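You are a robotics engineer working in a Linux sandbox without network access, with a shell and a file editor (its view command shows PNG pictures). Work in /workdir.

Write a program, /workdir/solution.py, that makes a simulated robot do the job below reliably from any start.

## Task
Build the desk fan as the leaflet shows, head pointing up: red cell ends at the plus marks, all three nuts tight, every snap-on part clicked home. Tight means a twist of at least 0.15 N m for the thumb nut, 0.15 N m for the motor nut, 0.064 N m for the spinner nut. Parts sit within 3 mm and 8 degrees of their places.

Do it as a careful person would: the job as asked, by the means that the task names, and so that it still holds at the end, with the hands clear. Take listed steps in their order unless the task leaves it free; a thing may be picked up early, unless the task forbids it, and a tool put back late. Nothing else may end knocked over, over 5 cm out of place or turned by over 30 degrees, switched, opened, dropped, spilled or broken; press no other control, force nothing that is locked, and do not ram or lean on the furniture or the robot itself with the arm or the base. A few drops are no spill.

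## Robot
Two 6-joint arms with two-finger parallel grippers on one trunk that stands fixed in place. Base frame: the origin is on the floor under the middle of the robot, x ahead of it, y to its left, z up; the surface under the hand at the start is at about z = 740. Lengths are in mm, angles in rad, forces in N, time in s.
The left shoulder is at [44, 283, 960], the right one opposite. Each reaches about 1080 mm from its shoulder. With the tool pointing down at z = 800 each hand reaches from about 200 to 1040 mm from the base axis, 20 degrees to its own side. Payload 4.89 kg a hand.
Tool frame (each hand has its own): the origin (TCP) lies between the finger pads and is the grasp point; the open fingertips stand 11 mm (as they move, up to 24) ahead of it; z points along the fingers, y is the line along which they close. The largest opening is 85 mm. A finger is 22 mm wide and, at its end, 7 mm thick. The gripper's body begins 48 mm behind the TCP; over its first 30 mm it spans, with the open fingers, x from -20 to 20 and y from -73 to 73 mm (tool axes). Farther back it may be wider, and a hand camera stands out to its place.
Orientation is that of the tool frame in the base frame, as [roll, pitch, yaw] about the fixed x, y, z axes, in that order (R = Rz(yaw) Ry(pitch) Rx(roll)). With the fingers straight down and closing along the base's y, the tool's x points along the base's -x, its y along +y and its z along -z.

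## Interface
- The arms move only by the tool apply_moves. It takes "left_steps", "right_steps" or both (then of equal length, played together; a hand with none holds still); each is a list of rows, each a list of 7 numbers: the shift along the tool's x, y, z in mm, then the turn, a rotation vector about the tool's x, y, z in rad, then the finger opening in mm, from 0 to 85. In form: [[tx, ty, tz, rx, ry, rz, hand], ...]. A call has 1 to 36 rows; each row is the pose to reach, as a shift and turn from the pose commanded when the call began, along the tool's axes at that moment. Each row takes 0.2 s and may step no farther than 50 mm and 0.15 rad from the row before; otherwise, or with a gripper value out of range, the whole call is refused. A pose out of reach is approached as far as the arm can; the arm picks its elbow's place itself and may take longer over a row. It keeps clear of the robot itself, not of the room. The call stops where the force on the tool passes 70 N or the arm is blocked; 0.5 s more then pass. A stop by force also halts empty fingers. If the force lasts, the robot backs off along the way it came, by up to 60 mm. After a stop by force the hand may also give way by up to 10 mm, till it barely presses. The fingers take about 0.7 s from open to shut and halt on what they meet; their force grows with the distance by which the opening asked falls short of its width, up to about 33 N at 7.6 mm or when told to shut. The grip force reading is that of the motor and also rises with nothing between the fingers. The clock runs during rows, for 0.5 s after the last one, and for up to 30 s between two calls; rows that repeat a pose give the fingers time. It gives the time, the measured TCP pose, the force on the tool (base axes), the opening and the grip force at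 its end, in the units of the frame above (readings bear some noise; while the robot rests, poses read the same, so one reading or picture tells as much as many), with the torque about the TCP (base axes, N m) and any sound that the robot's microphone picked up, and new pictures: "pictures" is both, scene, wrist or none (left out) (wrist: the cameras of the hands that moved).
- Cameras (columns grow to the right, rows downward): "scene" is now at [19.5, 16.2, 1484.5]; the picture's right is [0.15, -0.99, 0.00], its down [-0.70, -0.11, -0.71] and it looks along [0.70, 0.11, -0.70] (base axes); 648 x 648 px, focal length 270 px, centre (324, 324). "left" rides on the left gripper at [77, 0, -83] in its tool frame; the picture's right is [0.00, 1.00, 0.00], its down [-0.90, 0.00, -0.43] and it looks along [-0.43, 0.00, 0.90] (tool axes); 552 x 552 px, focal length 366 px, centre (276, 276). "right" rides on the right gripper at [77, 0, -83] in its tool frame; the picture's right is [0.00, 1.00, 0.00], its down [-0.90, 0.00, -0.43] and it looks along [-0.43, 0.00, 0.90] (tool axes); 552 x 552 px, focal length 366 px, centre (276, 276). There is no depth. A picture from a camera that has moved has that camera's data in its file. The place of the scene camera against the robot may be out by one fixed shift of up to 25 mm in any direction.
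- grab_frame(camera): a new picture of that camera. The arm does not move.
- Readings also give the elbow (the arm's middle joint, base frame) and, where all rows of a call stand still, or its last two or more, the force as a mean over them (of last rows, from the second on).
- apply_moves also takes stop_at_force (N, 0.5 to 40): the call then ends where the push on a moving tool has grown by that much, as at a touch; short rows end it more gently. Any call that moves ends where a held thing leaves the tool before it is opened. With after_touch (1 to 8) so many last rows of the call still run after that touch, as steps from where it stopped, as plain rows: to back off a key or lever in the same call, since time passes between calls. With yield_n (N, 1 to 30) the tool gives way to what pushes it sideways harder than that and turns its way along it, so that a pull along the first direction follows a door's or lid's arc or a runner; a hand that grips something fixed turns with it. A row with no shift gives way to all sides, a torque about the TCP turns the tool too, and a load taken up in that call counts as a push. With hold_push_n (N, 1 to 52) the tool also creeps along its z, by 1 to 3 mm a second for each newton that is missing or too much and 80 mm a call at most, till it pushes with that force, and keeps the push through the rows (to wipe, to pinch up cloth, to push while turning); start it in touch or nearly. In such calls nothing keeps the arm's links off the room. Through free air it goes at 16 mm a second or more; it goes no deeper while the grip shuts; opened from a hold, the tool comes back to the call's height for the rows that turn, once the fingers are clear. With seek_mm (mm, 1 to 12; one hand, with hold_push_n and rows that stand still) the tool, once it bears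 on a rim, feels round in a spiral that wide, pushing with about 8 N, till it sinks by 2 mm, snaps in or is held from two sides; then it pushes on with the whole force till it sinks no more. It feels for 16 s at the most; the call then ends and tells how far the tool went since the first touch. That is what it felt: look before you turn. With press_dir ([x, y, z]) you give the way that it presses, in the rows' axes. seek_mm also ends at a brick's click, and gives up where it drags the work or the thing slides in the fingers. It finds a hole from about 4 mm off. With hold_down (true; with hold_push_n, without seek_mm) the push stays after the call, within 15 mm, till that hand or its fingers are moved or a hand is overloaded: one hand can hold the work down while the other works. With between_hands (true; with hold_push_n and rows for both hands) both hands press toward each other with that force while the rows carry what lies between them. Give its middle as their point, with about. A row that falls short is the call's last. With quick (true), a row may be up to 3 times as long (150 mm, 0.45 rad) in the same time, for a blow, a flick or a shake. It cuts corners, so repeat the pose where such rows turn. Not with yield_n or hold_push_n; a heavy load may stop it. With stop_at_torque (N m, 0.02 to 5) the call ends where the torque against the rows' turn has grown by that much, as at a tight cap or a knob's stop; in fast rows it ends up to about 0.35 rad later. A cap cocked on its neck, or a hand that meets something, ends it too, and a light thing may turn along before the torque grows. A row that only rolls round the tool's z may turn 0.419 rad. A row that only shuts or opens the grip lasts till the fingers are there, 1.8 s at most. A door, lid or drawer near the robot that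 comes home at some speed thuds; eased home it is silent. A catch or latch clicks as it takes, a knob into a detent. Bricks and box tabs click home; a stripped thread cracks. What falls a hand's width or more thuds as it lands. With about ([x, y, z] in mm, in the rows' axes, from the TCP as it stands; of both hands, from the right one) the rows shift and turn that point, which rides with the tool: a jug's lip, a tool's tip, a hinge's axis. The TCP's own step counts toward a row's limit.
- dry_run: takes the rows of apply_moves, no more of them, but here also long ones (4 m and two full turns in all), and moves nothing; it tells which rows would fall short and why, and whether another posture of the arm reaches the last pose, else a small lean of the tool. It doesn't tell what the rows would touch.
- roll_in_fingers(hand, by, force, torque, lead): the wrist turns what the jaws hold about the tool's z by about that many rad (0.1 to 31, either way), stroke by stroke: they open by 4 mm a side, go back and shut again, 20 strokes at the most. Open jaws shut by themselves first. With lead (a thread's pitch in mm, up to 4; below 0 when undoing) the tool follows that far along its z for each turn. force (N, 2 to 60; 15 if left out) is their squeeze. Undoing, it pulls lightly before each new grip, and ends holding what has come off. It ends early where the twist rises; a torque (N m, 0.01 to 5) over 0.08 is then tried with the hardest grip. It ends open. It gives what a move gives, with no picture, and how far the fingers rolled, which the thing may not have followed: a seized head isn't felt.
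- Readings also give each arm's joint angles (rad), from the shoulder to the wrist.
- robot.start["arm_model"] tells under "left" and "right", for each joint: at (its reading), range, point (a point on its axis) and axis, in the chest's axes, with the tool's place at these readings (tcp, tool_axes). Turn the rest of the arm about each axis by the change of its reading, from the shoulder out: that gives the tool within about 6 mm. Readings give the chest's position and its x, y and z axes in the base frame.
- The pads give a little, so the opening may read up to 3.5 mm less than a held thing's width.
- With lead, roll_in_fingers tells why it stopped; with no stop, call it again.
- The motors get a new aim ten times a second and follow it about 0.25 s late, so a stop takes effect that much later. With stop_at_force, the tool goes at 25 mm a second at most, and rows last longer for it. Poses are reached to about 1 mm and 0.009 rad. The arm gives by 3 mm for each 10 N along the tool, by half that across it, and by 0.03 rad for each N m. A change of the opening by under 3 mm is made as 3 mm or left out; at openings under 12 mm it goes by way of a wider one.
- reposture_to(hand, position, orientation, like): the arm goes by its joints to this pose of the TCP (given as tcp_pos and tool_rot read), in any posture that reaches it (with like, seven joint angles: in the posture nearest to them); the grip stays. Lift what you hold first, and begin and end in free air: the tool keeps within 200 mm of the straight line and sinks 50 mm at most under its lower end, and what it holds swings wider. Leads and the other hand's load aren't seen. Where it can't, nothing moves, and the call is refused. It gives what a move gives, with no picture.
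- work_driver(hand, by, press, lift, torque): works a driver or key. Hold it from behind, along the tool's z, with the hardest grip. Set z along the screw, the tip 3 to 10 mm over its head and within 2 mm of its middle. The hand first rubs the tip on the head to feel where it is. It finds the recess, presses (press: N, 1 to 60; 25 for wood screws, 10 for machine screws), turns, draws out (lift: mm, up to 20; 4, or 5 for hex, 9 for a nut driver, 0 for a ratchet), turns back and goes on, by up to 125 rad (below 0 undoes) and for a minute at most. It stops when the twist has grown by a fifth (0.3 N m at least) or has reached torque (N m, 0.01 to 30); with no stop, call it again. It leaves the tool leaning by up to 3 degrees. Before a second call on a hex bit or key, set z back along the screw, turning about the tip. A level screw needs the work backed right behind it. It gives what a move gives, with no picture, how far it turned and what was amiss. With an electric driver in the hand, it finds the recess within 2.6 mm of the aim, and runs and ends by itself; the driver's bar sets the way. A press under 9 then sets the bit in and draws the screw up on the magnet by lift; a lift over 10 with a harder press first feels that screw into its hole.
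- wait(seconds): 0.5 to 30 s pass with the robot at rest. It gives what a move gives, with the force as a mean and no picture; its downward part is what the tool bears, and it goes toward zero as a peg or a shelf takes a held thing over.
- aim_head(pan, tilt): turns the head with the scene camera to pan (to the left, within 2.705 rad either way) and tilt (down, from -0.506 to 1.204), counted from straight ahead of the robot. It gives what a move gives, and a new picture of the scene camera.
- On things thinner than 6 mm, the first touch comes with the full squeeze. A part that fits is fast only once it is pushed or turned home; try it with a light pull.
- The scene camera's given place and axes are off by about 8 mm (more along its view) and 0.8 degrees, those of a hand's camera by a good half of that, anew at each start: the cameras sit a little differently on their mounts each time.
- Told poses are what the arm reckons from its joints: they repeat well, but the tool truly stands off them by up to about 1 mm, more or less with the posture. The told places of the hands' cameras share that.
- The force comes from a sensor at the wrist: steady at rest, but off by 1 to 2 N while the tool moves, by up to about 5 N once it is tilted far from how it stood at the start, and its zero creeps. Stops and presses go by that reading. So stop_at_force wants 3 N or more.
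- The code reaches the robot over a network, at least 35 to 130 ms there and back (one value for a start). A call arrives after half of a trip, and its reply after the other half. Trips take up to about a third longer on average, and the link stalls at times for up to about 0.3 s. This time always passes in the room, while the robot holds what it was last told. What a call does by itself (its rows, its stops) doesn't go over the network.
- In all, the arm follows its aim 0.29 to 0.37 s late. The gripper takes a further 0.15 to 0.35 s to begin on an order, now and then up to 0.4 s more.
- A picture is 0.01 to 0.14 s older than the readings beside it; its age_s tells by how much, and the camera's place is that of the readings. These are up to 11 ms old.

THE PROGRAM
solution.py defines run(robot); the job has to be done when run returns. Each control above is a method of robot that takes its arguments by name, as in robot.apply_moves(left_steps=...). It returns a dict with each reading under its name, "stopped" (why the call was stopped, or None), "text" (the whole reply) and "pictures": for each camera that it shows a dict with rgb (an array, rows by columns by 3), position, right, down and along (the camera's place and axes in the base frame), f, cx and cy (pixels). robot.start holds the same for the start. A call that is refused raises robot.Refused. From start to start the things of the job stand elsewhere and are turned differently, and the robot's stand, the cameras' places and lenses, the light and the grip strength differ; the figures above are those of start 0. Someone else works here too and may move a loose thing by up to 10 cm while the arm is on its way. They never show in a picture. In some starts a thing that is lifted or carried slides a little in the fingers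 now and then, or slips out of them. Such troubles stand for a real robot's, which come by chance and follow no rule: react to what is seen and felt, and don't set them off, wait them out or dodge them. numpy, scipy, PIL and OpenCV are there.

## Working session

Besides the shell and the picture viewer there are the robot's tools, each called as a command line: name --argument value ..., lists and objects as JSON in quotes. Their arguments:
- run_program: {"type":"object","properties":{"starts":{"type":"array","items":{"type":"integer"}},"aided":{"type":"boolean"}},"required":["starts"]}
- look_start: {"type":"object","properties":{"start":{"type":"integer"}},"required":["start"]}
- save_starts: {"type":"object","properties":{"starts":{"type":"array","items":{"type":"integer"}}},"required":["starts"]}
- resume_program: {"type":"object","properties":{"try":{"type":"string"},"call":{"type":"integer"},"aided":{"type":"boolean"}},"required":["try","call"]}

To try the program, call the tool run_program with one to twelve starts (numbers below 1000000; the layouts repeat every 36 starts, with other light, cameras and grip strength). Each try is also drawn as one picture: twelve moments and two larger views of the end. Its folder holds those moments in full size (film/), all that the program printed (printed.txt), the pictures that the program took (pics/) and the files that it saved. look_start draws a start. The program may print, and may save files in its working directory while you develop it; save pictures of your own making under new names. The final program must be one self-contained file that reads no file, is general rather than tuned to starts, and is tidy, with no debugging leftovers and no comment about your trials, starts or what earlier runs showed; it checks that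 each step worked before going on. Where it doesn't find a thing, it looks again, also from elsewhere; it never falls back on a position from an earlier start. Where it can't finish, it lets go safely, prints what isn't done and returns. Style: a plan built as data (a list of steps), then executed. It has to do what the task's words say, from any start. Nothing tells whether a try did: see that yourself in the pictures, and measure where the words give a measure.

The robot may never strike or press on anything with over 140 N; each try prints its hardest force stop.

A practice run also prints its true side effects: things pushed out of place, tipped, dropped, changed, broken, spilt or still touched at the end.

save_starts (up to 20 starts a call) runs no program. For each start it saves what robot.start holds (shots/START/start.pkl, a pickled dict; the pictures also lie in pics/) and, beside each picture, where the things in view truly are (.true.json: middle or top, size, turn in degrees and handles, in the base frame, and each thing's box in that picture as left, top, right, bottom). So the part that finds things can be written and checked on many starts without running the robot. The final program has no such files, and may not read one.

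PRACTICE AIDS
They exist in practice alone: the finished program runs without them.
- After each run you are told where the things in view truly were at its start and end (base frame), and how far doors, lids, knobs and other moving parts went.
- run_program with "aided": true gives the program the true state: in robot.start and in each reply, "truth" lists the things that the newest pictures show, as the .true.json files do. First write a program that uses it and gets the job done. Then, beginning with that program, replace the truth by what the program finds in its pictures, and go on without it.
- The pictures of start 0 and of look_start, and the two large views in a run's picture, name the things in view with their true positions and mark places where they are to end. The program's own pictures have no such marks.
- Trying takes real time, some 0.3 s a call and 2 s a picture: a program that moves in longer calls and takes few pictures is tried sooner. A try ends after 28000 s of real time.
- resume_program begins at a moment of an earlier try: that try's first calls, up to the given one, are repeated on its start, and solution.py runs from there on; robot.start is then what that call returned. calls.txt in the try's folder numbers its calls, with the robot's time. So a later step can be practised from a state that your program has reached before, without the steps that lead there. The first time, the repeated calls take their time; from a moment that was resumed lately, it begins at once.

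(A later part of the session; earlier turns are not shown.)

```bash
cd /workdir && cat src/e_kinds.py src/f_find.py
```

```text
# --------------------------------------------------------------------------- the things of the job

LEANS = (0, 0.17, -0.17, 0.35, -0.35, 0.52, -0.52, 0.68, -0.68)
ANY_YAW = tuple(np.arange(24) * TURN / 24)
FLATS, CROSS = (0, math.pi), (math.pi / 2, -math.pi / 2)


@dataclass
class Grip:
    """A way to hold a thing, in its own frame."""
    width: float                    # of what the fingers close on
    tips: float                     # height of the fingertips
    yaws: tuple = ANY_YAW           # the tool's turn about the thing's z
    offsets: tuple = (0,)           # of the pads' middle, across the line along which they close
    fitting: bool = True            # False: good only for moving the thing on the table

    def pose(self, yaw, offset, lean):
        """The tool's pose. It leans about the line along which the fingers close."""
        corner = 6.5 * abs(math.sin(lean)) - 4.5 * (1 - math.cos(lean))
        return (turned(z=yaw) @ frame((offset, 0, self.tips + corner + 4 * math.cos(lean))) @ turned(y=-lean) @ DOWN
                @ frame((0, 0, 4 - tip_of(self.width))))


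@dataclass(eq=False)
class Kind:
    name: str
    shape: Shape
    colour: str                     # of its upper faces
    period: float                   # the turn after which it looks the same; 0 if it is round
    grips: tuple = ()
    marks: tuple = ()               # telling points with their colours
    count: int = 1
    rests: tuple = (0.0,)           # heights over the table at which it may lie

    @cached_property
    def bounds(self):
        """Radius and height."""
        points = self.shape.edges(np.array([1e3, 0, 0]))[0]
        return np.hypot(points[:, 0], points[:, 1]).max(), points[:, 2].max()

    @property
    def radius(self):
        return self.bounds[0]

    @property
    def height(self):
        return self.bounds[1]

    def turns(self, step):
        """Turns about z that cover all its looks and move its rim by about this many mm each."""
        return np.linspace(0, self.period, max(1, math.ceil(self.period * self.radius / step)), endpoint=False)

    def leeway(self, shift, height, tilt):
        return [shift, shift, height, tilt, tilt, 0.2 if self.period else 0]

    @cached_property
    def probes(self):
        """Groups of points with the colour that each should show: on the thing, around it and its marks."""
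        if not self.colour:
            return [[mark for mark in self.marks if (mark[1] == "table") == around] for around in (False, True)]
        step = max(1.5, self.radius / 22)
        axis, levels = ladder(self.radius + 8, step), np.arange(0.5, self.height + 1, 2.0)
        grid = np.stack(np.meshgrid(axis, axis, levels, indexing="ij"), -1)
        solid = np.array([self.shape.distance(row.reshape(-1, 3)) < 0.6 for row in grid]).reshape(grid.shape[:3])
        tops, foot = (solid * (levels + 1)).max(2), solid.any(2)
        inside = ndimage.distance_transform_edt(foot) * step > 2
        away, nearest = ndimage.distance_transform_edt(~ndimage.binary_fill_holes(foot), return_indices=True)
        outside, tops, groups = np.abs(away * step - 5.5) < 0.7 * step, tops[tuple(nearest)], []
        for where, colour, count in ((inside, self.colour, 36), (outside, "table", 24)):
            cells = np.random.default_rng(0).permutation(np.argwhere(where))[:count]
            groups.append([((axis[i], axis[j], tops[i, j]), colour) for i, j in cells])
        return groups + ([list(self.marks)] if self.marks else [])


def ring(r, z, colour, n=8):
    return tuple(((r * math.cos(a), r * math.sin(a), z), colour) for a in np.arange(n) * TURN / n)


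LEAFLET_MARKS = (tuple(((5, y, 8), "bright") for y in range(-204, 205, 24))
                 + tuple(((-7, y, 0), "table") for y in range(-200, 201, 40))
                 + tuple(((x, y, 0), "table") for x in range(4, 60, 8) for y in (-224, 224)))

LEAFLET = Kind("leaflet", leaflet_shape(), None, TURN, marks=LEAFLET_MARKS)
TRAY = Kind("cell holder", tray_shape(), "laden", TURN)
BASE = Kind("base", base_shape(), "lilac", TURN, marks=(((37, 24, 6), "red"), ((-37, 24, 6), "red")))
BALLAST = Kind("ballast", ballast_shape(), "bright", 0, (Grip(32, 9),))
CELL = Kind("cell", cell_shape(), "green", TURN,
            (Grip(18.2, 7.2, FLATS, (-21, 21)), Grip(18.2, 4, FLATS, fitting=False), Grip(64.6, 6, CROSS, fitting=False)),
            marks=(((28, 0, 17), "red"),), count=2, rests=(0.0, 4.0, 8.0))
BOARD = Kind("speed board", board_shape(), None, TURN, (Grip(6, 12.5),),
             marks=(((-15, 1, 6), "bright"), ((-15, 5, 6), "bright"), *ring(5.5, 11, "blue", 6), *ring(28, 0, "table")))
DECK = Kind("deck", deck_shape(), "lilac", TURN, (Grip(43.8, 7.7),), marks=(((0, -43, 6), "dim"),))
KNOB = Kind("speed knob", knob_shape(), "bright", TURN, (Grip(24, 3),))
YOKE = Kind("yoke", yoke_shape(), "violet", math.pi, (Grip(29.6, 0.8, FLATS, (26, -26)),))
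THUMB_NUT = Kind("thumb nut", thumb_nut_shape(), "dark", 0, (Grip(29.6, 7),))
MOTOR_GUARD = Kind("motor guard", motor_guard_shape(), "mesh", math.pi, (Grip(39.6, 12),))
CAP = Kind("pivot cap", cap_shape(), "bright", math.pi,
           (Grip(41.2, 7.5, FLATS), Grip(15.5, 8, CROSS, fitting=False)), count=2)
MOTOR = Kind("motor", motor_shape(), "bright", math.pi, (Grip(6, 36),))
MOTOR_NUT = Kind("motor nut", motor_nut_shape(), "dark", 0, (Grip(49, 5),))
ROTOR = Kind("rotor", rotor_shape(), "violet", TURN / 5, (Grip(28, 15),))
SPINNER_NUT = Kind("spinner nut", spinner_nut_shape(), "bright", 0, (Grip(25.4, 4),))
DOMED_GUARD = Kind("domed guard", domed_guard_shape(), "mesh", math.pi, (Grip(36.8, 30),))
PIN = Kind("push pin", pin_shape(), "dark", 0, (Grip(13, 12.5, offsets=(0, 4.5, -4.5)),),
           count=2, rests=(0.0, 8.5))
PLUG = Kind("hub plug", plug_shape(), None, 0, (Grip(38.2, 9),),
            marks=(*ring(6, 17, "gold"), *ring(14.5, 17, "violet"), *ring(25, 17, "table")))

KINDS = (LEAFLET, TRAY, BASE, DECK, YOKE, MOTOR_GUARD, DOMED_GUARD, ROTOR, CELL, MOTOR_NUT, PLUG, BOARD, MOTOR,
         BALLAST, THUMB_NUT, CAP, SPINNER_NUT, KNOB, PIN)


@dataclass(eq=False)
class Thing:
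    kind: Kind
    pose: np.ndarray
    fitted: bool = False            # it is part of the fan by now
    fast: bool = False              # it is pushed or turned home
    lost: bool = False              # it fell, and lies somewhere near its pose

    @property
    def solid(self):
        return self.kind.shape, self.pose

    @property
    def position(self):
        return self.pose[:3, 3]

    def distance(self, points):
        return self.kind.shape.distance(apply(inv(self.pose), points))

    def excludes(self, kind, places):
        """At which of these places a thing of that kind has no room beside this one."""
        if self.kind is TRAY and kind is CELL:
            return np.zeros(len(places), bool)
        if self.kind in (LEAFLET, TRAY, YOKE, CELL, CAP, BOARD):
            return np.minimum(self.distance(places + 4 * UP), self.distance(places + 11 * UP)) < 1
        core = min(self.kind.radius, 0.6 * self.kind.radius + 10)
        return np.linalg.norm((places - self.position)[:, :2], axis=1) < core + 0.3 * kind.radius


# --------------------------------------------------------------------------- finding things on the table

class Chart:
    """The colours that some views show over a stretch of the table, as maps seen from above."""
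    STEP = 2.5

    def __init__(self, views, low, high):
        self.views, self.low = views, np.array(low, float)
        self.size = tuple(int(n) for n in (np.array(high) - low) / self.STEP)
        self.layers, self.worths = {}, {}

    def warp(self, view, picture, level):
        plane = np.array([[self.STEP, 0, self.low[0]], [0, self.STEP, self.low[1]], [0, 0, TABLE_Z + level], [0, 0, 1]])
        lens = np.array([[view.f, 0, view.centre[0]], [0, view.f, view.centre[1]], [0, 0, 2]])
        return cv2.warpPerspective(picture, lens @ (inv(view.pose) @ plane)[:3], self.size,
                                   flags=cv2.INTER_LINEAR | cv2.WARP_INVERSE_MAP)

    def layer(self, colour, height):
        """Where this colour is at this height. Bare table needs to show in one view only."""
        level = 6 * round(height / 6)
        if (colour, level) not in self.layers:
            if colour == "table":
                shares = (self.warp(v, v.colours[colour] * (v.worth > 0.1), level) for v in self.views)
                layer = reduce(np.maximum, shares)
            else:
                if level not in self.worths:
                    self.worths[level] = (sum(self.warp(v, v.worth, level) for v in self.views) + 0.02).astype("f2")
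                layer = sum(self.warp(v, v.colours[colour] * v.worth, level) for v in self.views) / self.worths[level]
            self.layers[colour, level] = np.pad(layer.astype(np.uint8), 92)
        return self.layers[colour, level]

    @cached_property
    def bench(self):
        """The places that lie well within the table's edges."""
        labels, _ = ndimage.label(ndimage.binary_opening(self.layer("table", 0)[92:-92, 92:-92] > 128, iterations=3))
        mask = np.zeros(labels.shape, np.uint8)
        if labels.any():
            largest = (labels == np.bincount(labels[labels > 0]).argmax()).astype(np.uint8)
            cv2.fillConvexPoly(mask, cv2.convexHull(cv2.findNonZero(largest)), 1)
        return cv2.erode(mask, np.ones((9, 9), np.uint8))

    def likeness(self, kind):
        """For each place, how well the kind's colours fit there (0 to 1), and the turn at which they do."""
        columns, rows = self.size
        best, turns = np.zeros((rows, columns), np.float32), np.zeros((rows, columns), np.float32)
        for yaw in kind.turns(7):
            score, turn = np.ones((rows, columns), np.float32), rot((0, 0, yaw))
            for floor, group in zip((0.0, 0.3, 0.4), kind.probes):
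                total = np.zeros((rows, columns), np.uint16)
                for point, colour in group:
                    i, j = np.rint((turn @ point)[:2] / self.STEP).astype(int) + 92
                    total += self.layer(colour, point[2])[j:j + rows, i:i + columns]
                score *= np.float32(floor) + total * np.float32((1 - floor) / 255 / len(group))
            turns[score > best] = yaw
            np.maximum(best, score, out=best)
        return best * self.bench, turns

    def proposals(self, kind, taken):
        """Poses of the kind that are clear of the things taken, the likeliest first."""
        score, turns = self.likeness(kind)
        j, i = np.nonzero(score > 0.1)
        places = np.c_[self.low + self.STEP * np.c_[i, j], np.full(len(i), TABLE_Z)]
        for thing in taken:
            score[j, i] *= ~thing.excludes(kind, places)
        floor = max(0.1, 0.25 * score.max())
        for _ in range(60):
            j, i = np.unravel_index(score.argmax(), score.shape)
            if score[j, i] < floor:
                return
            yield upright(*(self.low + self.STEP * np.array([i, j])), TABLE_Z, turns[j, i])
            cv2.circle(score, (int(i), int(j)), int(max(0.6 * kind.radius, 10) / self.STEP), 0, -1)


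def clashes(thing, other):
    """Whether two things would take up the same room."""
    small, large = sorted((thing, other), key=lambda t: t.kind.radius)
    return bool(large.excludes(small.kind, small.position[None])[0])


def nearest_views(views, pose, kind, most=3):
    """The views that show the place best."""
    ring = apply(pose, [(x * kind.radius, y * kind.radius, 10) for x, y in ((0, 0), (1, 0), (-1, 0), (0, 1), (0, -1))])
    merits = [v.shows(ring).mean() ** 2 / np.linalg.norm(v.eye - ring[0]) ** 2 for v in views]
    return [views[k] for k in np.argsort(merits)[::-1][:most] if merits[k] > 0]


def colour_match(kind, pose, views, blockers):
    """How well the colours on the thing and of its marks agree with the views (0 to 1)."""
    match = 1.0
    for floor, group in zip((0.0, 0.4), kind.probes[::2]):
        points, shares = apply(pose, [point for point, _ in group]), []
        for view in views:
            pixels = np.rint(view.project(points) / 2).astype(int)
            shares += [view.colours[colour][y, x] / 255
                       for (x, y), (_, colour), seen in zip(pixels, group, view.shows(points, blockers)) if seen]
        match *= floor + (1 - floor) * (np.mean(shares) if shares else 0.5)
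    return match


def merit_of(kind, fit, views, blockers):
    return fit.share * min(1, fit.count / 25) * (0.25 + 0.75 * colour_match(kind, fit.pose, views, blockers))


def best_turn(kind, fit, views, blockers):
    """Tries the thing at all its turns, going by the edges that tell them apart."""
    pixel = min(np.linalg.norm(view.eye - fit.pose[:3, 3]) / view.f for view in views)
    yaws, near = kind.turns(1.2 * pixel), ladder(0.7, 0.7)
    poses = pose_grid(fit.pose, near, near, turns=about_z(yaws))
    scores = edge_scores(kind.shape.telling, poses, views, blockers, fit.pose).reshape(len(yaws), -1).max(1)
    peaks = np.flatnonzero(scores == ndimage.maximum_filter1d(scores, 9, mode="wrap"))
    starts = [*yaws[peaks[np.argsort(-scores[peaks])[:3]]], 0, kind.period / 2]
    fits = [refine(kind.shape, fit.pose @ turned(z=yaw), views, kind.leeway(5, 0.5, 0.003), blockers, (3, 2, 1.5, 1.5))
            for yaw in starts]
    return max(fits, key=lambda f: merit_of(kind, f, views, blockers)
               * (0.5 + share_at(kind.shape.telling, f.pose, views, blockers)))


def sloping_cell(fit, views, blockers):
    """A cell may lie with one end on its holder."""
    slopes, near = [fit.pose[:3, 1] * a for a in ladder(0.24, 0.04)], ladder(3, 1)
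    other = search(CELL.shape, pose_grid(fit.pose, near, near, ladder(4, 1), slopes), views, CELL.leeway(5, 4, 0.15),
                   blockers, 2)
    lying = upright(*apply(other.pose, (0, 0, 9)), yaw_of(other.pose)) @ turned(y=-math.asin(other.pose[2, 0]))
    other.pose = lying @ frame((0, 0, -9))
    return other if other.share > fit.share + 0.1 else fit


def settle(kind, pose, views, blockers, span):
    """Fits a thing that lies on the table within the span of this pose, at any turn; gives the fit and its merit."""
    pixel = min(np.linalg.norm(view.eye - pose[:3, 3]) / view.f for view in views)
    pose, leeway = upright(*pose[:2, 3], TABLE_Z, yaw_of(pose)), kind.leeway(5, 0.5, 0.003)
    wobble = ladder(8 / kind.radius, 2 * pixel / kind.radius) if kind.period else [0]
    shifts = ladder(span, 1.6 * pixel)
    fits = [search(kind.shape, pose_grid(pose @ turned(z=flip), shifts, shifts, [rest], about_z(wobble)), views,
                   leeway, blockers, 2) for rest, flip in product(kind.rests, FLATS[:1 + (kind is TRAY)])]
    fit = max(fits, key=lambda f: f.share - 0.1 * (f.pose[2, 3] > TABLE_Z + 2.5))
    if kind.period and fit.share > 0.2:
        fit = best_turn(kind, fit, views, blockers)
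    if kind is CELL and len(views) > 1:
        fit = sloping_cell(fit, views, blockers)
    return fit, merit_of(kind, fit, views, blockers)


def choose(offers, wanted, known):
    """The best set of offers that are wanted and clash with nothing, with their merits."""
    offers = sorted((offer for offer in offers if offer[0] > 0.3 and not any(clashes(offer[1], t) for t in known)),
                    key=lambda offer: -offer[0])
    clash, sets = lru_cache(maxsize=None)(clashes), [{}]
    for first in offers:
        sets.append({})
        for merit, thing in [first] + offers:
            missing = wanted.count(thing.kind) - sum(other.kind is thing.kind for other in sets[-1])
            if missing and not any(thing is other or clash(thing, other) for other in sets[-1]):
                sets[-1][thing] = merit
                thing.merit = merit; thing.rivals = [(round(m, 2), t.kind.name) for m, t in offers if t is not thing and (t.kind is thing.kind or gap(t.pose, thing.pose)[0] < 15) and m > .2]  # DEV
    return max(sets, key=lambda chosen: sum((merit - 0.3) ** 2 for merit in chosen.values()))


def pins_on(tray, views):
    """Likely poses of a pin that stands on the holder, where its colour does not tell."""
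    near, shifts = nearest_views(views, tray.pose, TRAY), ladder(56, 1.0)
    poses = pose_grid(tray.pose, shifts, shifts, [PIN.rests[1]])
    scores = edge_scores(PIN.shape, poses, near, seen_at=shifted(tray.pose, 9 * UP))
    for _ in range(3 if near else 0):
        best = poses[scores.argmax()]
        scores[np.linalg.norm(poses[:, :3, 3] - best[:3, 3], axis=1) < 9] = 0
        yield best


def find_things(chart, wanted, known):
    """Looks for things of the wanted kinds on the chart, large ones first; gives those found."""
    views, found = chart.views, [Thing(LEAFLET, pose) for pose in islice(chart.proposals(LEAFLET, []), LEAFLET in wanted)]
    wanted = [kind for kind in wanted if kind is not LEAFLET]
    for least, most in ((50, math.inf), (10, 50), (0, 10)):
        taken, offers, chosen = known + found, [], {}
        sources = {k: chart.proposals(k, taken) for k in dict.fromkeys(wanted) if least < k.radius <= most}
        if PIN in sources:
            sources[PIN] = chain(islice(sources[PIN], 6), *(pins_on(t, views) for t in taken if t.kind is TRAY),
                                 sources[PIN])
        for attempt in range(4):
            sure = [thing for thing, merit in chosen.items() if merit > 0.55]
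            for kind, source in sources.items():
                lacking = wanted.count(kind) - sum(thing.kind is kind for thing in sure)
                free = (pose for pose in source if not any(clashes(Thing(kind, pose), t) for t in sure))
                doubtful = [thing.pose for thing in chosen if (thing.kind is kind and thing not in sure)
                            or {thing.kind, kind} == {KNOB, SPINNER_NUT}]
                for pose in [*islice(free, lacking and lacking + (1 if least == 50 else 2)), *doubtful * (attempt == 1)]:
                    near = nearest_views(views, pose, kind)
                    if near:
                        blockers = [t.solid for t in taken if gap(t.pose, pose)[0] < 150 + t.kind.radius]
                        fit, merit = settle(kind, pose, near, blockers, 6 + min(kind.radius, 90) / 20)
                        offers.append((merit, Thing(kind, fit.pose)))
            chosen = choose(offers, wanted, taken)
        found += chosen
    return found
```

```bash
cd /workdir && cat src/g_room.py src/i_plan.py
```

```text
# --------------------------------------------------------------------------- room to move, and ways to take hold

FINGERTIPS = Grip(0, 0)


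def crowding(clearance):
    return 8 / (clearance + 1.2) - 0.6 if clearance > -0.6 else math.inf


def arms_apart(a, b):
    """The room between two sets of balls."""
    return (np.linalg.norm(a[0][:, None] - b[0], axis=2) - a[1][:, None] - b[1]).min()


@dataclass
class Choice:
    """Which arm holds a thing how, and where it sets it down."""
    cost: float
    taking: float           # the part of the cost that comes of where the thing lies
    arm: Arm
    thing: Thing
    width: float
    hold: np.ndarray        # the tool's pose in the thing's frame
    place: np.ndarray


class Bench:
    """The things on the table, and the room that they leave."""

    def __init__(self, arms, things=()):
        self.arms, self.things = arms, list(things)
        self.places, self.inland = np.zeros((0, 2)), np.zeros(0)    # places on the table, and how far from its edge

    def map_table(self, chart):
        inland = ndimage.distance_transform_edt(np.pad(chart.bench, 1))[1:-1:4, 1:-1:4] * chart.STEP
        self.places, self.inland = chart.low + 4 * chart.STEP * np.argwhere(inland)[:, ::-1], inland[inland > 0]

    def other(self, arm):
        return self.arms[arm is self.arms[0]]

    def standing(self):
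        return [thing for thing in self.things if not thing.lost and all(thing is not arm.load for arm in self.arms)]

    def fan(self):
        return [thing for thing in self.things if thing.fitted]

    def loose(self, kind=None):
        return [thing for thing in self.standing() if not thing.fitted and kind in (None, thing.kind)]

    def fitted(self, kind):
        return next(thing for thing in self.fan() if thing.kind is kind)

    def whole_fan(self, but=None):
        """The fan as one shape, its pose, and the solids that may hide some of it."""
        base, parts = self.fitted(BASE), [thing for thing in self.fan() if thing is not but]
        others = [t for t in self.standing() if t not in parts and gap(t.pose, base.pose)[0] < t.kind.radius + 160]
        return Group((t.kind.shape, inv(base.pose) @ t.pose) for t in parts), base.pose, [t.solid for t in others]

    def shift_fan(self, pose):
        change = levelled(pose) @ inv(self.fitted(BASE).pose)
        for thing in self.fan():
            thing.pose = levelled(change @ thing.pose)

    def on_fan(self, thing):
        return math.dist(thing.position[:2], self.fitted(BASE).position[:2]) < 100 and thing.position[2] > TABLE_Z + 3

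    def missing(self):
        return [kind for kind in KINDS for _ in range(kind.count - sum(t.kind is kind for t in self.things))]

    def around(self, thing):
        """The solids that may hide some of the thing."""
        return [other.solid for other in self.standing() if other is not thing
                and math.dist(other.position[:2], thing.position[:2]) < other.kind.radius + thing.kind.radius + 90]

    def top(self, things):
        return max([thing.position[2] + thing.kind.height for thing in things if thing.kind is not LEAFLET] + [TABLE_Z])

    def clearance(self, shape, pose, but=None, enough=12.0):
        """How far the shape at this pose is from the things, up to what is enough."""
        (low, high), back, best = shape.extent, inv(pose), enough
        middle, size = apply(pose, (low + high) / 2), np.linalg.norm(high - low) / 2 + enough
        for thing in self.standing():
            if thing is not but and math.dist(thing.position[:2], middle[:2]) < size + 1.3 * thing.kind.radius:
                points = apply(back @ thing.pose, thing.kind.shape.draped if thing.fitted else thing.kind.shape.cloud)
                points = points[((points > low - best) & (points < high + best)).all(1)]
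                best = min(best, shape.distance(points).min(initial=best))
        return best

    def arm_clearance(self, arm, pose, other_pose):
        """How far the arm is from the other arm and from the leaflet."""
        centres, radii = arm.balls(pose)
        limbs = slice(-len(HAND_BALLS))
        return min([arms_apart((centres, radii), self.other(arm).balls(other_pose))]
                   + [(t.distance(centres[limbs]) - radii[limbs]).min() for t in self.loose(LEAFLET)])

    def clear(self, arm, pose, margin):
        """Whether the arm, with its fingers as they are or will be and with its load, has room at this pose."""
        return (all(self.clearance(shape, pose @ local, None, margin) >= margin for shape, local in arm.solids())
                and self.arm_clearance(arm, pose, self.other(arm).pose) >= margin - 15)

    def clear_over(self, arm, pose, floor=TABLE_Z):
        """The lowest pose over this one at which the hand has room and is above the floor with its load."""
        lowest = min(apply(pose @ local, shape.cloud)[:, 2].min() for shape, local in arm.solids())
        for by in max(0, floor - lowest) + np.arange(0, 200, 8):
            if self.clear(arm, arm.within_reach(raised(pose, by)), 12):
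                return raised(pose, by)
        raise Trouble(f"the {arm.name} hand has no room")

    def route(self, arm, goal):
        """The lowest way up, across and down on which the hand and its load keep clear of everything."""
        start, floor = arm.pose, self.top(self.loose()) + 10
        low = max(self.clear_over(arm, pose, floor)[2, 3] for pose in (start, goal))
        for margin, height, bulge in product((11, 4), np.arange(low, max(low + 1, 1070), 16), (0, 120)):
            a, b = (arm.within_reach(raised(pose, height - pose[2, 3])) for pose in (start, goal))
            if all(self.clear(arm, pose, margin) for pose in arm.path(a, b, 15, bulge)):
                up, down = arm.column(start, start[2, 3], height, 30), arm.column(goal, height, goal[2, 3], 30)
                return up + up[-1:] + arm.path(a, b, 45, bulge) + [b for _ in down[:1]] + down
        raise Trouble(f"the {arm.name} arm has no clear way")

    def ease(self, arm, pose, width, spreads, but):
        """The cost of taking hold or letting go at this pose, and the best opening for it."""
        strain = arm.strain(pose)
        if strain == math.inf or self.arm_clearance(arm, pose, self.other(arm).home) < 10:
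            return math.inf, width + spreads[-1]
        strain += crowding(self.clearance(hand_shapes(round(width))[0], pose, but)) / 2
        best = math.inf, width + spreads[-1]
        for spread in spreads:
            if strain + 14 / spread < best[0]:
                cost = sum(crowding(self.clearance(shape, pose, but)) for shape in hand_shapes(round(width + spread)))
                best = min(best, (strain + cost + 14 / spread, width + spread))
        return best

    def taking(self, arm, pose, width, thing):
        return self.ease(arm, pose, width, (15, 10, 6), thing)

    def leaving(self, arm, pose, width, thing):
        return self.ease(arm, pose, width, (11, 7, 4), thing)

    def choose(self, things, places, leans=LEANS, fitting=True):
        """The easiest way to bring one of the things to one of the places, if there is one."""
        options, best, limit, known = [], None, math.inf, {}
        for arm, thing in product(self.arms, things):
            for grip in (grip for grip in thing.kind.grips if grip.fitting or not fitting):
                for yaw, offset, lean in product(grip.yaws, grip.offsets, leans):
                    hold = grip.pose(yaw, offset, lean)
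                    own = 5 * abs(lean) + 0.1 * (abs(offset) - min(map(abs, grip.offsets)))
                    options.append((own + arm.strain(thing.pose @ hold), own, arm, thing, grip.width, hold))
        for least, own, arm, thing, width, hold in sorted(options, key=lambda option: option[0]):
            if least + 2.3 >= limit or not places:
                break
            ends = []
            for place in places:
                key = arm, thing, width, (np.round(place @ hold, 2) + 0.0).tobytes()
                if key not in known:
                    known[key] = self.leaving(arm, place @ hold, width, thing)[0]
                ends.append(known[key])
            if least + min(ends) + 0.9 < limit and self.holds_clear(thing.kind, width, hold):
                taking = own + self.taking(arm, thing.pose @ hold, width, thing)[0]
                if taking + min(ends) < limit:
                    limit = taking + min(ends)
                    best = Choice(limit, taking, arm, thing, width, hold, places[np.argmin(ends)])
        return best

    @staticmethod
    def holds_clear(kind, width, hold):
        """Whether only the pads meet the thing in this hold."""
        points = apply(inv(hold), kind.shape.cloud)
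        return all(hand_shapes(round(width + spread))[1].distance(points).min() > 0.8 for spread in (0, 15))

    def spare_places(self, thing, arms):
        """Poses on free stretches of the table, well within the arms' reach, at which the thing could be set down."""
        points = [apply(t.pose, t.kind.shape.cloud[::3])[:, :2] for t in self.standing() if t is not thing]
        beside_fan = np.linalg.norm(self.places - self.fitted(BASE).position[:2], axis=1) - 115
        room = np.min([cKDTree(np.vstack(points)).query(self.places)[0], self.inland + 10, beside_fan], axis=0)
        room, way = room - thing.kind.radius, np.linalg.norm(self.places - thing.position[:2], axis=1)
        merit = np.minimum(room, 55) - 0.02 * way
        for arm in arms:
            reach = np.linalg.norm(self.places - arm.shoulder[:2], axis=1)
            merit -= 0.5 * np.maximum(np.maximum(reach - 810, 450 - reach), 0)
        merit[room < 8] = -math.inf
        poses = []
        while len(poses) < 16 and merit.max(initial=-math.inf) > -math.inf:
            spot = self.places[merit.argmax()]
            merit[np.linalg.norm(self.places - spot, axis=1) < 100] = -math.inf
            poses += [upright(*spot, TABLE_Z, yaw_of(thing.pose) + yaw) for yaw in ANY_YAW[::3]]
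        return poses

    def detour(self, thing, places, leans):
        """The easiest way to a spare place from which the thing can be brought to one of the places, with both costs."""
        ways = []
        for arms in (self.arms[:1], self.arms[1:], self.arms):
            first = self.choose([thing], self.spare_places(thing, arms), fitting=False)
            if first:
                moved = Thing(thing.kind, first.place)
                then = Bench(self.arms, [moved] + [t for t in self.things if t is not thing]).choose([moved], places, leans)
                ways += [(first, then)] * bool(then)
        return min(ways, key=lambda way: way[0].cost + way[1].cost, default=(None, None))

    def presses(self, things):
        """For each arm one of the two things, and the pose in which its shut fingertips push it down."""
        options = {(arm, thing): [] for arm, thing in product(self.arms, things)}
        for (arm, thing), yaw, lean in product(options, ANY_YAW, (0.17, 0.35, 0.52)):
            pose = raised(levelled(thing.pose), thing.kind.height) @ FINGERTIPS.pose(yaw, 6.5, lean)
            cost = 5 * lean + arm.strain(pose)
            if cost < math.inf and self.arm_clearance(arm, pose, self.other(arm).home) > 10:
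                cost += sum(crowding(self.clearance(shape, pose, thing)) for shape in hand_shapes(0))
                options[arm, thing].append((cost, arm.balls(pose), (arm, thing, pose)))
        pairs = [(a[0] + b[0] + 20 * crowding(min(arms_apart(a[1], b[1]), 60)), a[2], b[2])
                 for order in (things, things[::-1]) for a, b in product(*(options[k] for k in zip(self.arms, order)))]
        cost, *pair = min(pairs, key=lambda p: p[0], default=(math.inf,))
        if cost == math.inf:
            raise Trouble("the hands have no room to push side by side")
        return pair


# --------------------------------------------------------------------------- the plan

@dataclass(eq=False)
class Step:
    name: str
    skill: object
    arguments: tuple = ()


def fitting(name, skill, *seat, **more):
    return Step(name, skill, (Seat(*seat, **more),))


CAP_SEATS = tuple(Seat(CAP, YOKE, upright(side * 86, 0, 74), 9, 1.5) for side in SIDES)
PIN_SEATS = tuple(Seat(PIN, DOMED_GUARD, upright(0, side * 83.15, -3.6), 11.5, 5) for side in SIDES)

FOOT = [
    fitting("ballast", Job.lay, BALLAST, BASE, upright(0, 42, 6), 8),
    fitting("first cell", Job.lay, CELL, BASE, upright(37, 0, 6, math.pi / 2), 7, 2.5),
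    fitting("second cell", Job.lay, CELL, BASE, upright(-37, 0, 6, math.pi / 2), 7, 2.5),
    fitting("speed board", Job.snap, BOARD, BASE, upright(0, -43, 12.2), 5, 1),
    fitting("deck", Job.snap, DECK, BASE, upright(0, 0, 25.6), 17.5, 2.8),
    fitting("speed knob", Job.snap, KNOB, BOARD, upright(0, 0, 21.8), 9, 1.3),
]
HEAD = [
    fitting("yoke", Job.lay, YOKE, DECK, upright(0, 0, 16.2), 23),
    fitting("thumb nut", Job.screw, THUMB_NUT, DECK, upright(0, 0, 23.6), 16, 8.5, twist=0.15),
    fitting("motor guard", Job.lay, MOTOR_GUARD, YOKE, upright(0, 0, 33.5), 11),
    Step("first pivot cap", Job.lay, CAP_SEATS[:1]),
    Step("second pivot cap", Job.lay, CAP_SEATS[1:]),
    Step("pivot caps pushed home", Job.press_home, CAP_SEATS),
    fitting("motor", Job.lay, MOTOR, MOTOR_GUARD, upright(0, 0, 3.5), 21),
    fitting("motor nut", Job.screw, MOTOR_NUT, MOTOR_GUARD, upright(0, 0, 18.5), 8, 4.5, twist=0.15),
    fitting("rotor", Job.lay, ROTOR, MOTOR_GUARD, upright(0, 0, 37.7), 34),
    fitting("spinner nut", Job.screw, SPINNER_NUT, MOTOR_GUARD, upright(0, 0, 60.1), 11.2, 6.7, twist=0.064),
    fitting("domed guard", Job.lay, DOMED_GUARD, MOTOR_GUARD, upright(0, 0, 54.5), 4),
    Step("first push pin", Job.lay, PIN_SEATS[:1]),
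    Step("second push pin", Job.lay, PIN_SEATS[1:]),
    Step("push pins pushed home", Job.press_home, PIN_SEATS),
    fitting("hub plug", Job.snap, PLUG, DOMED_GUARD, upright(0, 0, 29), 8.3, 4),
]
PLAN = [
    Step("parts found", Job.find_parts),
    *(Step(f"{hand} camera trued up", Job.true_up, (hand,)) for hand in HANDS[::-1]),
    *FOOT,
    Step("far parts fetched", Job.make_way, tuple(dict.fromkeys(seat for step in HEAD for seat in step.arguments))),
    *HEAD,
    Step("pivot caps still home", Job.mend, CAP_SEATS),
]
TRIES = 5


def run(robot):
    cv2.setNumThreads(1)
    robot = Logged(robot)  # DEV
    job, left, failures = Job(robot), list(PLAN), Counter()
    left = restore(job) or left  # DEV
    while left and failures[left[0]] < TRIES:
        step = left[0]
        checkpoint(job, step)  # DEV
        try:
            step.skill(job, *step.arguments)
            left.pop(0)
        except Trouble as trouble:
            print(f"{step.name}: {trouble}.")
            failures[step] += 1
            with reporting():
                job.recover()
    for arm in job.arms:
        with reporting():
            job.eyes.park(arm)
    print("Not done: " + ", ".join(step.name for step in left) + "." if left else "The fan is built.")
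```

```bash
cd /workdir && sed -n 1,270p src/h_job.py
```

```text
# --------------------------------------------------------------------------- looking

TABLE_CORNERS = (390, -640), (1220, 820)
SURVEYS = ((0.0, 0.0), (0.7, 0.5), (-0.7, -0.4))    # the tool's yaw, and how far the stations are shifted
ROLLS = (-1.4, 0.0, 1.4)


class Eyes:
    """Carries the hands' cameras about and keeps the bench true to what they see."""

    def __init__(self, bench):
        self.bench, self.fan_views = bench, {}      # views of the fan as it now is, by arm

    def park(self, arm):
        if gap(arm.pose, arm.home)[0] > 5:
            arm.run_through(self.bench.route(arm, arm.home))

    def go(self, arm, goal):
        self.park(self.bench.other(arm))
        arm.run_through(self.bench.route(arm, goal))

    def views_from(self, arm, poses):
        arm.asked, views = 85.0, []
        self.park(self.bench.other(arm))
        for pose in poses:
            self.go(arm, self.bench.clear_over(arm, pose))
            views.append(arm.view())
        return views

    def look_down(self, arm, place, height, rolls=ROLLS):
        """Views of a place from above, with the wrist rolled differently."""
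        middle = arm.facing((*place[:2], height))
        rolls = sorted(rolls, reverse=bool(arm.posture(arm.pose).roll < 0))
        return self.views_from(arm, [middle @ turned(z=roll) for roll in rolls])

    def refit(self, thing, views, span=3.0, height=0.5, tilt=0.003, turn=0.0):
        """Fits the thing within the span of where it is thought to be; gives the fit and its merit."""
        kind, blockers, shifts = thing.kind, self.bench.around(thing), ladder(span, 0.8)
        turns = about_z(ladder(max(3 / kind.radius, turn), 1 / kind.radius) if kind.period else [0])
        poses = pose_grid(thing.pose, shifts, shifts, ladder(height, 1.0) if height > 1 else [0], turns)
        fit = search(kind.shape, poses, views, kind.leeway(5, height, tilt), blockers, 2, thing.pose)
        return fit, merit_of(kind, fit, views, blockers)

    def take_stock(self, views, things, corners):
        """Checks that these things are where they were, and looks for all that are missing between the corners."""
        for thing in (thing for thing in things if thing.kind is not LEAFLET):
            near = nearest_views(views, thing.pose, thing.kind)
            fit, merit = self.refit(thing, near, height=1.0) if near else (None, 0)
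            note('stock', thing, fit, merit)  # DEV
            if merit > 0.3:
                thing.pose = fit.pose
            elif near and fit.count > 40:
                self.bench.things.remove(thing)
        chart = Chart(views, *corners)
        if self.bench.missing():
            self.bench.things += find_things(chart, self.bench.missing(), self.bench.things)
            note('missing', [k.name for k in self.bench.missing()])  # DEV
        for base in self.bench.loose(BASE):
            base.pose, base.fitted = levelled(base.pose), True
        return chart

    def survey(self, wanted):
        """Looks over the whole table, again from elsewhere while things of the wanted kinds are missing."""
        for yaw, shift in SURVEYS:
            views = []
            for arm, ys in zip(self.bench.arms, ((130, 390, 650), (-110, -370))):
                stations = [(x, y) for k, y in enumerate(ys) for x in (520, 690, 860)[::(-1) ** k]]
                views += self.views_from(arm, [upright(x - 60 * abs(shift), y + 200 * shift, 990, yaw) @ DOWN
                                               for x, y in stations])
            keep_views('survey', views)  # DEV
            self.bench.map_table(self.take_stock(views, self.bench.loose(), TABLE_CORNERS))
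            if not set(wanted) & set(self.bench.missing()):
                return

    def look_at(self, arm, thing):
        """Finds the thing and its neighbours anew from close by; gives the views."""
        place = thing.position[:2]
        views = self.look_down(arm, place, max(thing.position[2] + thing.kind.height + 65, TABLE_Z + 105), (-1.2, 1.2))
        keep_views('at_' + thing.kind.name, views)  # DEV
        near = [t for t in self.bench.loose() if math.dist(t.position[:2], place) < t.kind.radius + thing.kind.radius + 45]
        self.take_stock(views, near, (place - 150, place + 150))
        if thing not in self.bench.things:
            raise Trouble(f"the {thing.kind.name} is no longer where it was")
        if thing.kind.period == TURN:
            thing.pose = best_turn(thing.kind, Fit(thing.pose, 0, 0, None), views, self.bench.around(thing)).pose
        return views

    def fit_fan(self, views, span, but=None):
        """Fits the fan as a whole, shifted within the span and, if that looks clearly better, turned."""
        fan, pose, blockers = self.bench.whole_fan(but)
        leeway, shifts, yaws = [1, 1, 0.3, 0, 0, 0.01], ladder(span, 1.0), ladder(math.pi / 2, 0.012)
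        moved = search(fan, pose_grid(pose, shifts, shifts), views, leeway, blockers, 2, pose)
        scores = edge_scores(fan.telling, pose_grid(moved.pose, turns=about_z(yaws)), views, blockers)
        spun = search(fan, pose_grid(moved.pose @ turned(z=yaws[scores.argmax()]), ladder(2, 1), ladder(2, 1)), views,
                      leeway, blockers, 1)
        shares = [fit.share + share_at(fan.telling, fit.pose, views, blockers) for fit in (moved, spun)]
        note('fan', self.bench.fitted(BASE), moved, 'spun', spun, np.round(shares, 2))  # DEV
        return spun if shares[1] > shares[0] + 0.08 else moved

    def look_at_fan(self, arm, but=None):
        """Finds the fan anew, as this arm sees it, going by all its parts but one; gives the views."""
        for height, span in ((70, 4), (150, 110), (70, 4)):
            if arm not in self.fan_views:
                self.fan_views.clear()
                views = self.look_down(arm, self.bench.fitted(BASE).position, self.bench.top(self.bench.fan()) + height)
                keep_views('fan', views)  # DEV
                fit = self.fit_fan(views, span, but)
                if fit.share > 0.35:
                    self.bench.shift_fan(fit.pose)
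                    self.fan_views = {arm: views} if span < 10 else {}
        if arm not in self.fan_views:
            raise Trouble("the fan is not to be seen")
        return self.fan_views[arm]

    def glance_at_fan(self, view):
        """Follows the fan by what one view shows of it past the load."""
        fan, pose, blockers = self.bench.whole_fan()
        fit = refine(fan, pose, [view], [0.4, 0.4, 0.2, 0, 0, 0.004], blockers)
        note('seat', self.bench.fitted(BASE), fit)  # DEV
        if fit.count > 60:
            if fit.share < 0.5:
                fit = max(fit, self.fit_fan([view], 4), key=lambda f: f.share - 0.1 * (f is not fit))
            if fit.share < 0.25:
                raise Trouble("the fan is no longer where it was")
            if fit.share > 0.45:
                self.bench.shift_fan(fit.pose)

    def steady(self, thing, views, place):
        """Fits a part of the fan closely, given that it is level and near this place."""
        leeway = [0.7, 0.7, 0.4, 0, 0, 0.015 * bool(thing.kind.period)]
        fit = refine(thing.kind.shape, levelled(thing.pose), views, leeway, self.bench.around(thing), (2, 1.5, 1.5), place)
        note('steady', thing.kind.name, delta(place, fit))  # DEV
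        thing.pose = levelled(fit.pose)

    def true_up(self, arm):
        """Finds how the camera sits on the hand, by looking at one large thing from several sides."""
        things = [thing for thing in self.bench.things if thing.kind in (BASE, MOTOR_GUARD, DOMED_GUARD)]
        thing = min(things, key=lambda t: math.dist(t.position[:2], arm.shoulder[:2]) - 150 * (t.kind is BASE))
        middle = arm.facing(thing.position + 125 * UP)
        views = self.views_from(arm, [middle @ frame(shift) @ turned(z=roll) for shift, roll in (
            ((0, 0, 0), -1.4), ((0, 60, 0), 0), ((40, 0, -65), 0), ((0, -60, 0), 0), ((0, 0, 0), 1.4))])
        keep_views('true_up', views)  # DEV
        poses = [self.refit(thing, [view], 7, 3, 0.01)[0].pose for view in views]
        correction, fit = camera_from_turns(views, thing.kind.shape, poses)
        note('camera', arm.name, thing, fit, correction[:3, 3], 1e3 * rotvec(correction), 'was', arm.correction[:3, 3], 1e3 * rotvec(arm.correction))  # DEV
        if fit.share < 0.6:
            self.look_at_fan(arm) if thing.fitted else self.look_at(arm, thing)
            raise Trouble(f"the views of the {thing.kind.name} do not agree")
        arm.correction, thing.pose = correction, levelled(fit.pose)

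    def look_again(self, thing):
        """Looks around the place where a thing fell."""
        place = thing.position[:2]
        arm = max(self.bench.arms, key=lambda arm: gap(arm.pose, arm.home)[0])
        views = self.look_down(arm, place, TABLE_Z + 210)
        keep_views('lost_' + thing.kind.name, views)  # DEV
        self.bench.things.remove(thing)
        self.take_stock(views, [t for t in self.bench.loose() if math.dist(t.position[:2], place) < 200],
                        (place - 220, place + 220))

    def look_at_grip(self, arm):
        """Finds how the fingers have closed on the thing, and notes how it looks between them."""
        view, kind = arm.view().from_tool(), arm.load.kind
        keep_views('grip_' + kind.name, [view], arm)  # DEV
        blockers = [(shape, inv(arm.pose) @ pose) for shape, pose in self.bench.around(arm.load)]
        leeway = [0.6, 0.3, 0.4, 0.005, 0.005, 0.02 * bool(kind.period)]
        fit, arm.trace = refine(kind.shape, arm.grip, [view], leeway, blockers, (3, 2, 1.5, 1.5)), kind.shape
        note('grip', kind.name, delta(arm.grip, fit), truly(arm, fit.pose))  # DEV
        if fit.share > 0.4 and fit.count > 0.7 * len(visible_edges(view, kind.shape, fit.pose, ())[0]):
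            arm.grip, arm.trace = fit.pose, traced(kind.shape, fit.pose, view, blockers)

    def look_at_load(self, arm):
        """Finds how the load sits in the fingers by now; gives the view."""
        view, kind = arm.view(), arm.load.kind
        keep_views('load_' + kind.name, [view], arm)  # DEV
        fit, slid = held_fits(kind, arm.trace, arm.grip, view.from_tool(), -arm.pose[2, :3])
        note('load', kind.name, delta(arm.grip, fit), '| wide', delta(arm.grip, slid), truly(arm, arm.grip))  # DEV
        if slid.share > max(fit.share + 0.08, 0.5):
            print(f"The {kind.name} has slid in the fingers.")
            fit = slid
        if fit.share > 0.5:
            arm.grip = fit.pose
        view.riders[1] = kind.shape, arm.grip
        return view


def held_fits(kind, shape, grip, view, down):
    """Fits a load as it was held, and as it may have slid down, turned or tipped between the fingers."""
    leeway, pads = [0.3, 0.4, 1.0, 0.003, 0.005, 0.01 * bool(kind.period)], frame((0, 0, tip_of(view.opening) - 4))
    turns = [a * down for a in ladder(0.14 * bool(kind.period), 0.8 / kind.radius)]
    turns += [(0, a, 0) for a in ladder(0.09, 0.015) if kind.radius > 30]
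    poses = np.array([frame(by * down) @ pads @ turned(*turn) @ inv(pads) @ grip
                      for by in np.arange(0, 6.1, 0.6) for turn in turns])
    return (refine(shape, grip, [view], leeway, reaches=(3, 2, 1.5, 1.5)),
            search(shape, poses, [view], leeway, expected=grip))


# --------------------------------------------------------------------------- handling

WIND = 2.65     # how far the wrist rolls to either side when it turns a nut


@dataclass(eq=False)
class Seat:
    """Where a part belongs on another."""
    kind: Kind
    parent: Kind
    pose: np.ndarray        # in the parent's frame
    entry: float            # the height over it at which the part begins to engage
    slack: float = 0.0      # the height over it at which the part may rest till it is pushed or turned home
    twist: float = 0.0      # that makes a nut tight

    @property
    def leans(self):
        return (0,) if self.twist else LEANS

    def places(self, bench):
        yaws = np.arange(0, TURN - 0.1, self.kind.period) if self.kind.period else ANY_YAW
        return [levelled(bench.fitted(self.parent).pose) @ self.pose @ turned(z=yaw) for yaw in yaws]


class Job:
    """The skills that the steps of the plan call for."""

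    def __init__(self, robot):
        self.link = Link(robot)
        self.arms = [Arm(self.link, name) for name in HANDS]
        self.bench = Bench(self.arms)
        self.eyes = Eyes(self.bench)
        self.seated = {}        # the thing on each seat
        self.silence = {}       # for each kind, the clicks heard before the first such part came to the fan

    def find_parts(self):
        for arm in self.arms:
            arm.correction = camera_from_pads(arm.view())[0]
        self.eyes.survey([kind for kind in KINDS if kind is not LEAFLET])
        if not self.bench.fan():
            raise Trouble("the base is not to be seen")

    def true_up(self, hand):
        self.eyes.true_up(self.arms[HANDS.index(hand)])

    def grasp(self, choice):
        arm, thing, name = choice.arm, choice.thing, choice.thing.kind.name
        goal = thing.pose @ choice.hold
        cost, arm.asked = self.bench.taking(arm, goal, choice.width, thing)
        if cost == math.inf:
            raise Trouble(f"there is no room to take the {name} that way")
        self.eyes.go(arm, self.bench.clear_over(arm, goal, self.bench.top(self.bench.loose() + [thing]) + 10))
        if arm.descend(raised(goal, 12)) or arm.descend(goal, 2.0, 4.0):
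            raise Trouble(f"the fingers met something on their way to the {name}")
        arm.move(goal)
        off = (inv(arm.pose) @ goal)[:3, 3] * [1, 0, 1]
        width = arm.fingers(0)
        note('gripped', width, 'off', off, 'open', cost, forces(arm))  # DEV
        if not -3.5 < width - choice.width < 1.5:
            raise Trouble(f"the fingers did not close on the {name}")
        arm.load, arm.width, arm.grip = thing, width, shifted(inv(choice.hold), off)

    def take(self, choice):
        note('take', choice.arm.name, choice.thing, f'cost {choice.cost:.1f} taking {choice.taking:.1f} lean {math.degrees(tilt_of(choice.hold @ DOWN)):.0f} w {choice.width}')  # DEV
        self.eyes.look_at(choice.arm, choice.thing)
        self.grasp(choice)
        self.eyes.look_at_grip(choice.arm)
        choice.arm.rise(40)

    def carry(self, arm, place, above):
        """Brings the load over the place, and carefully down to this height over it."""
```

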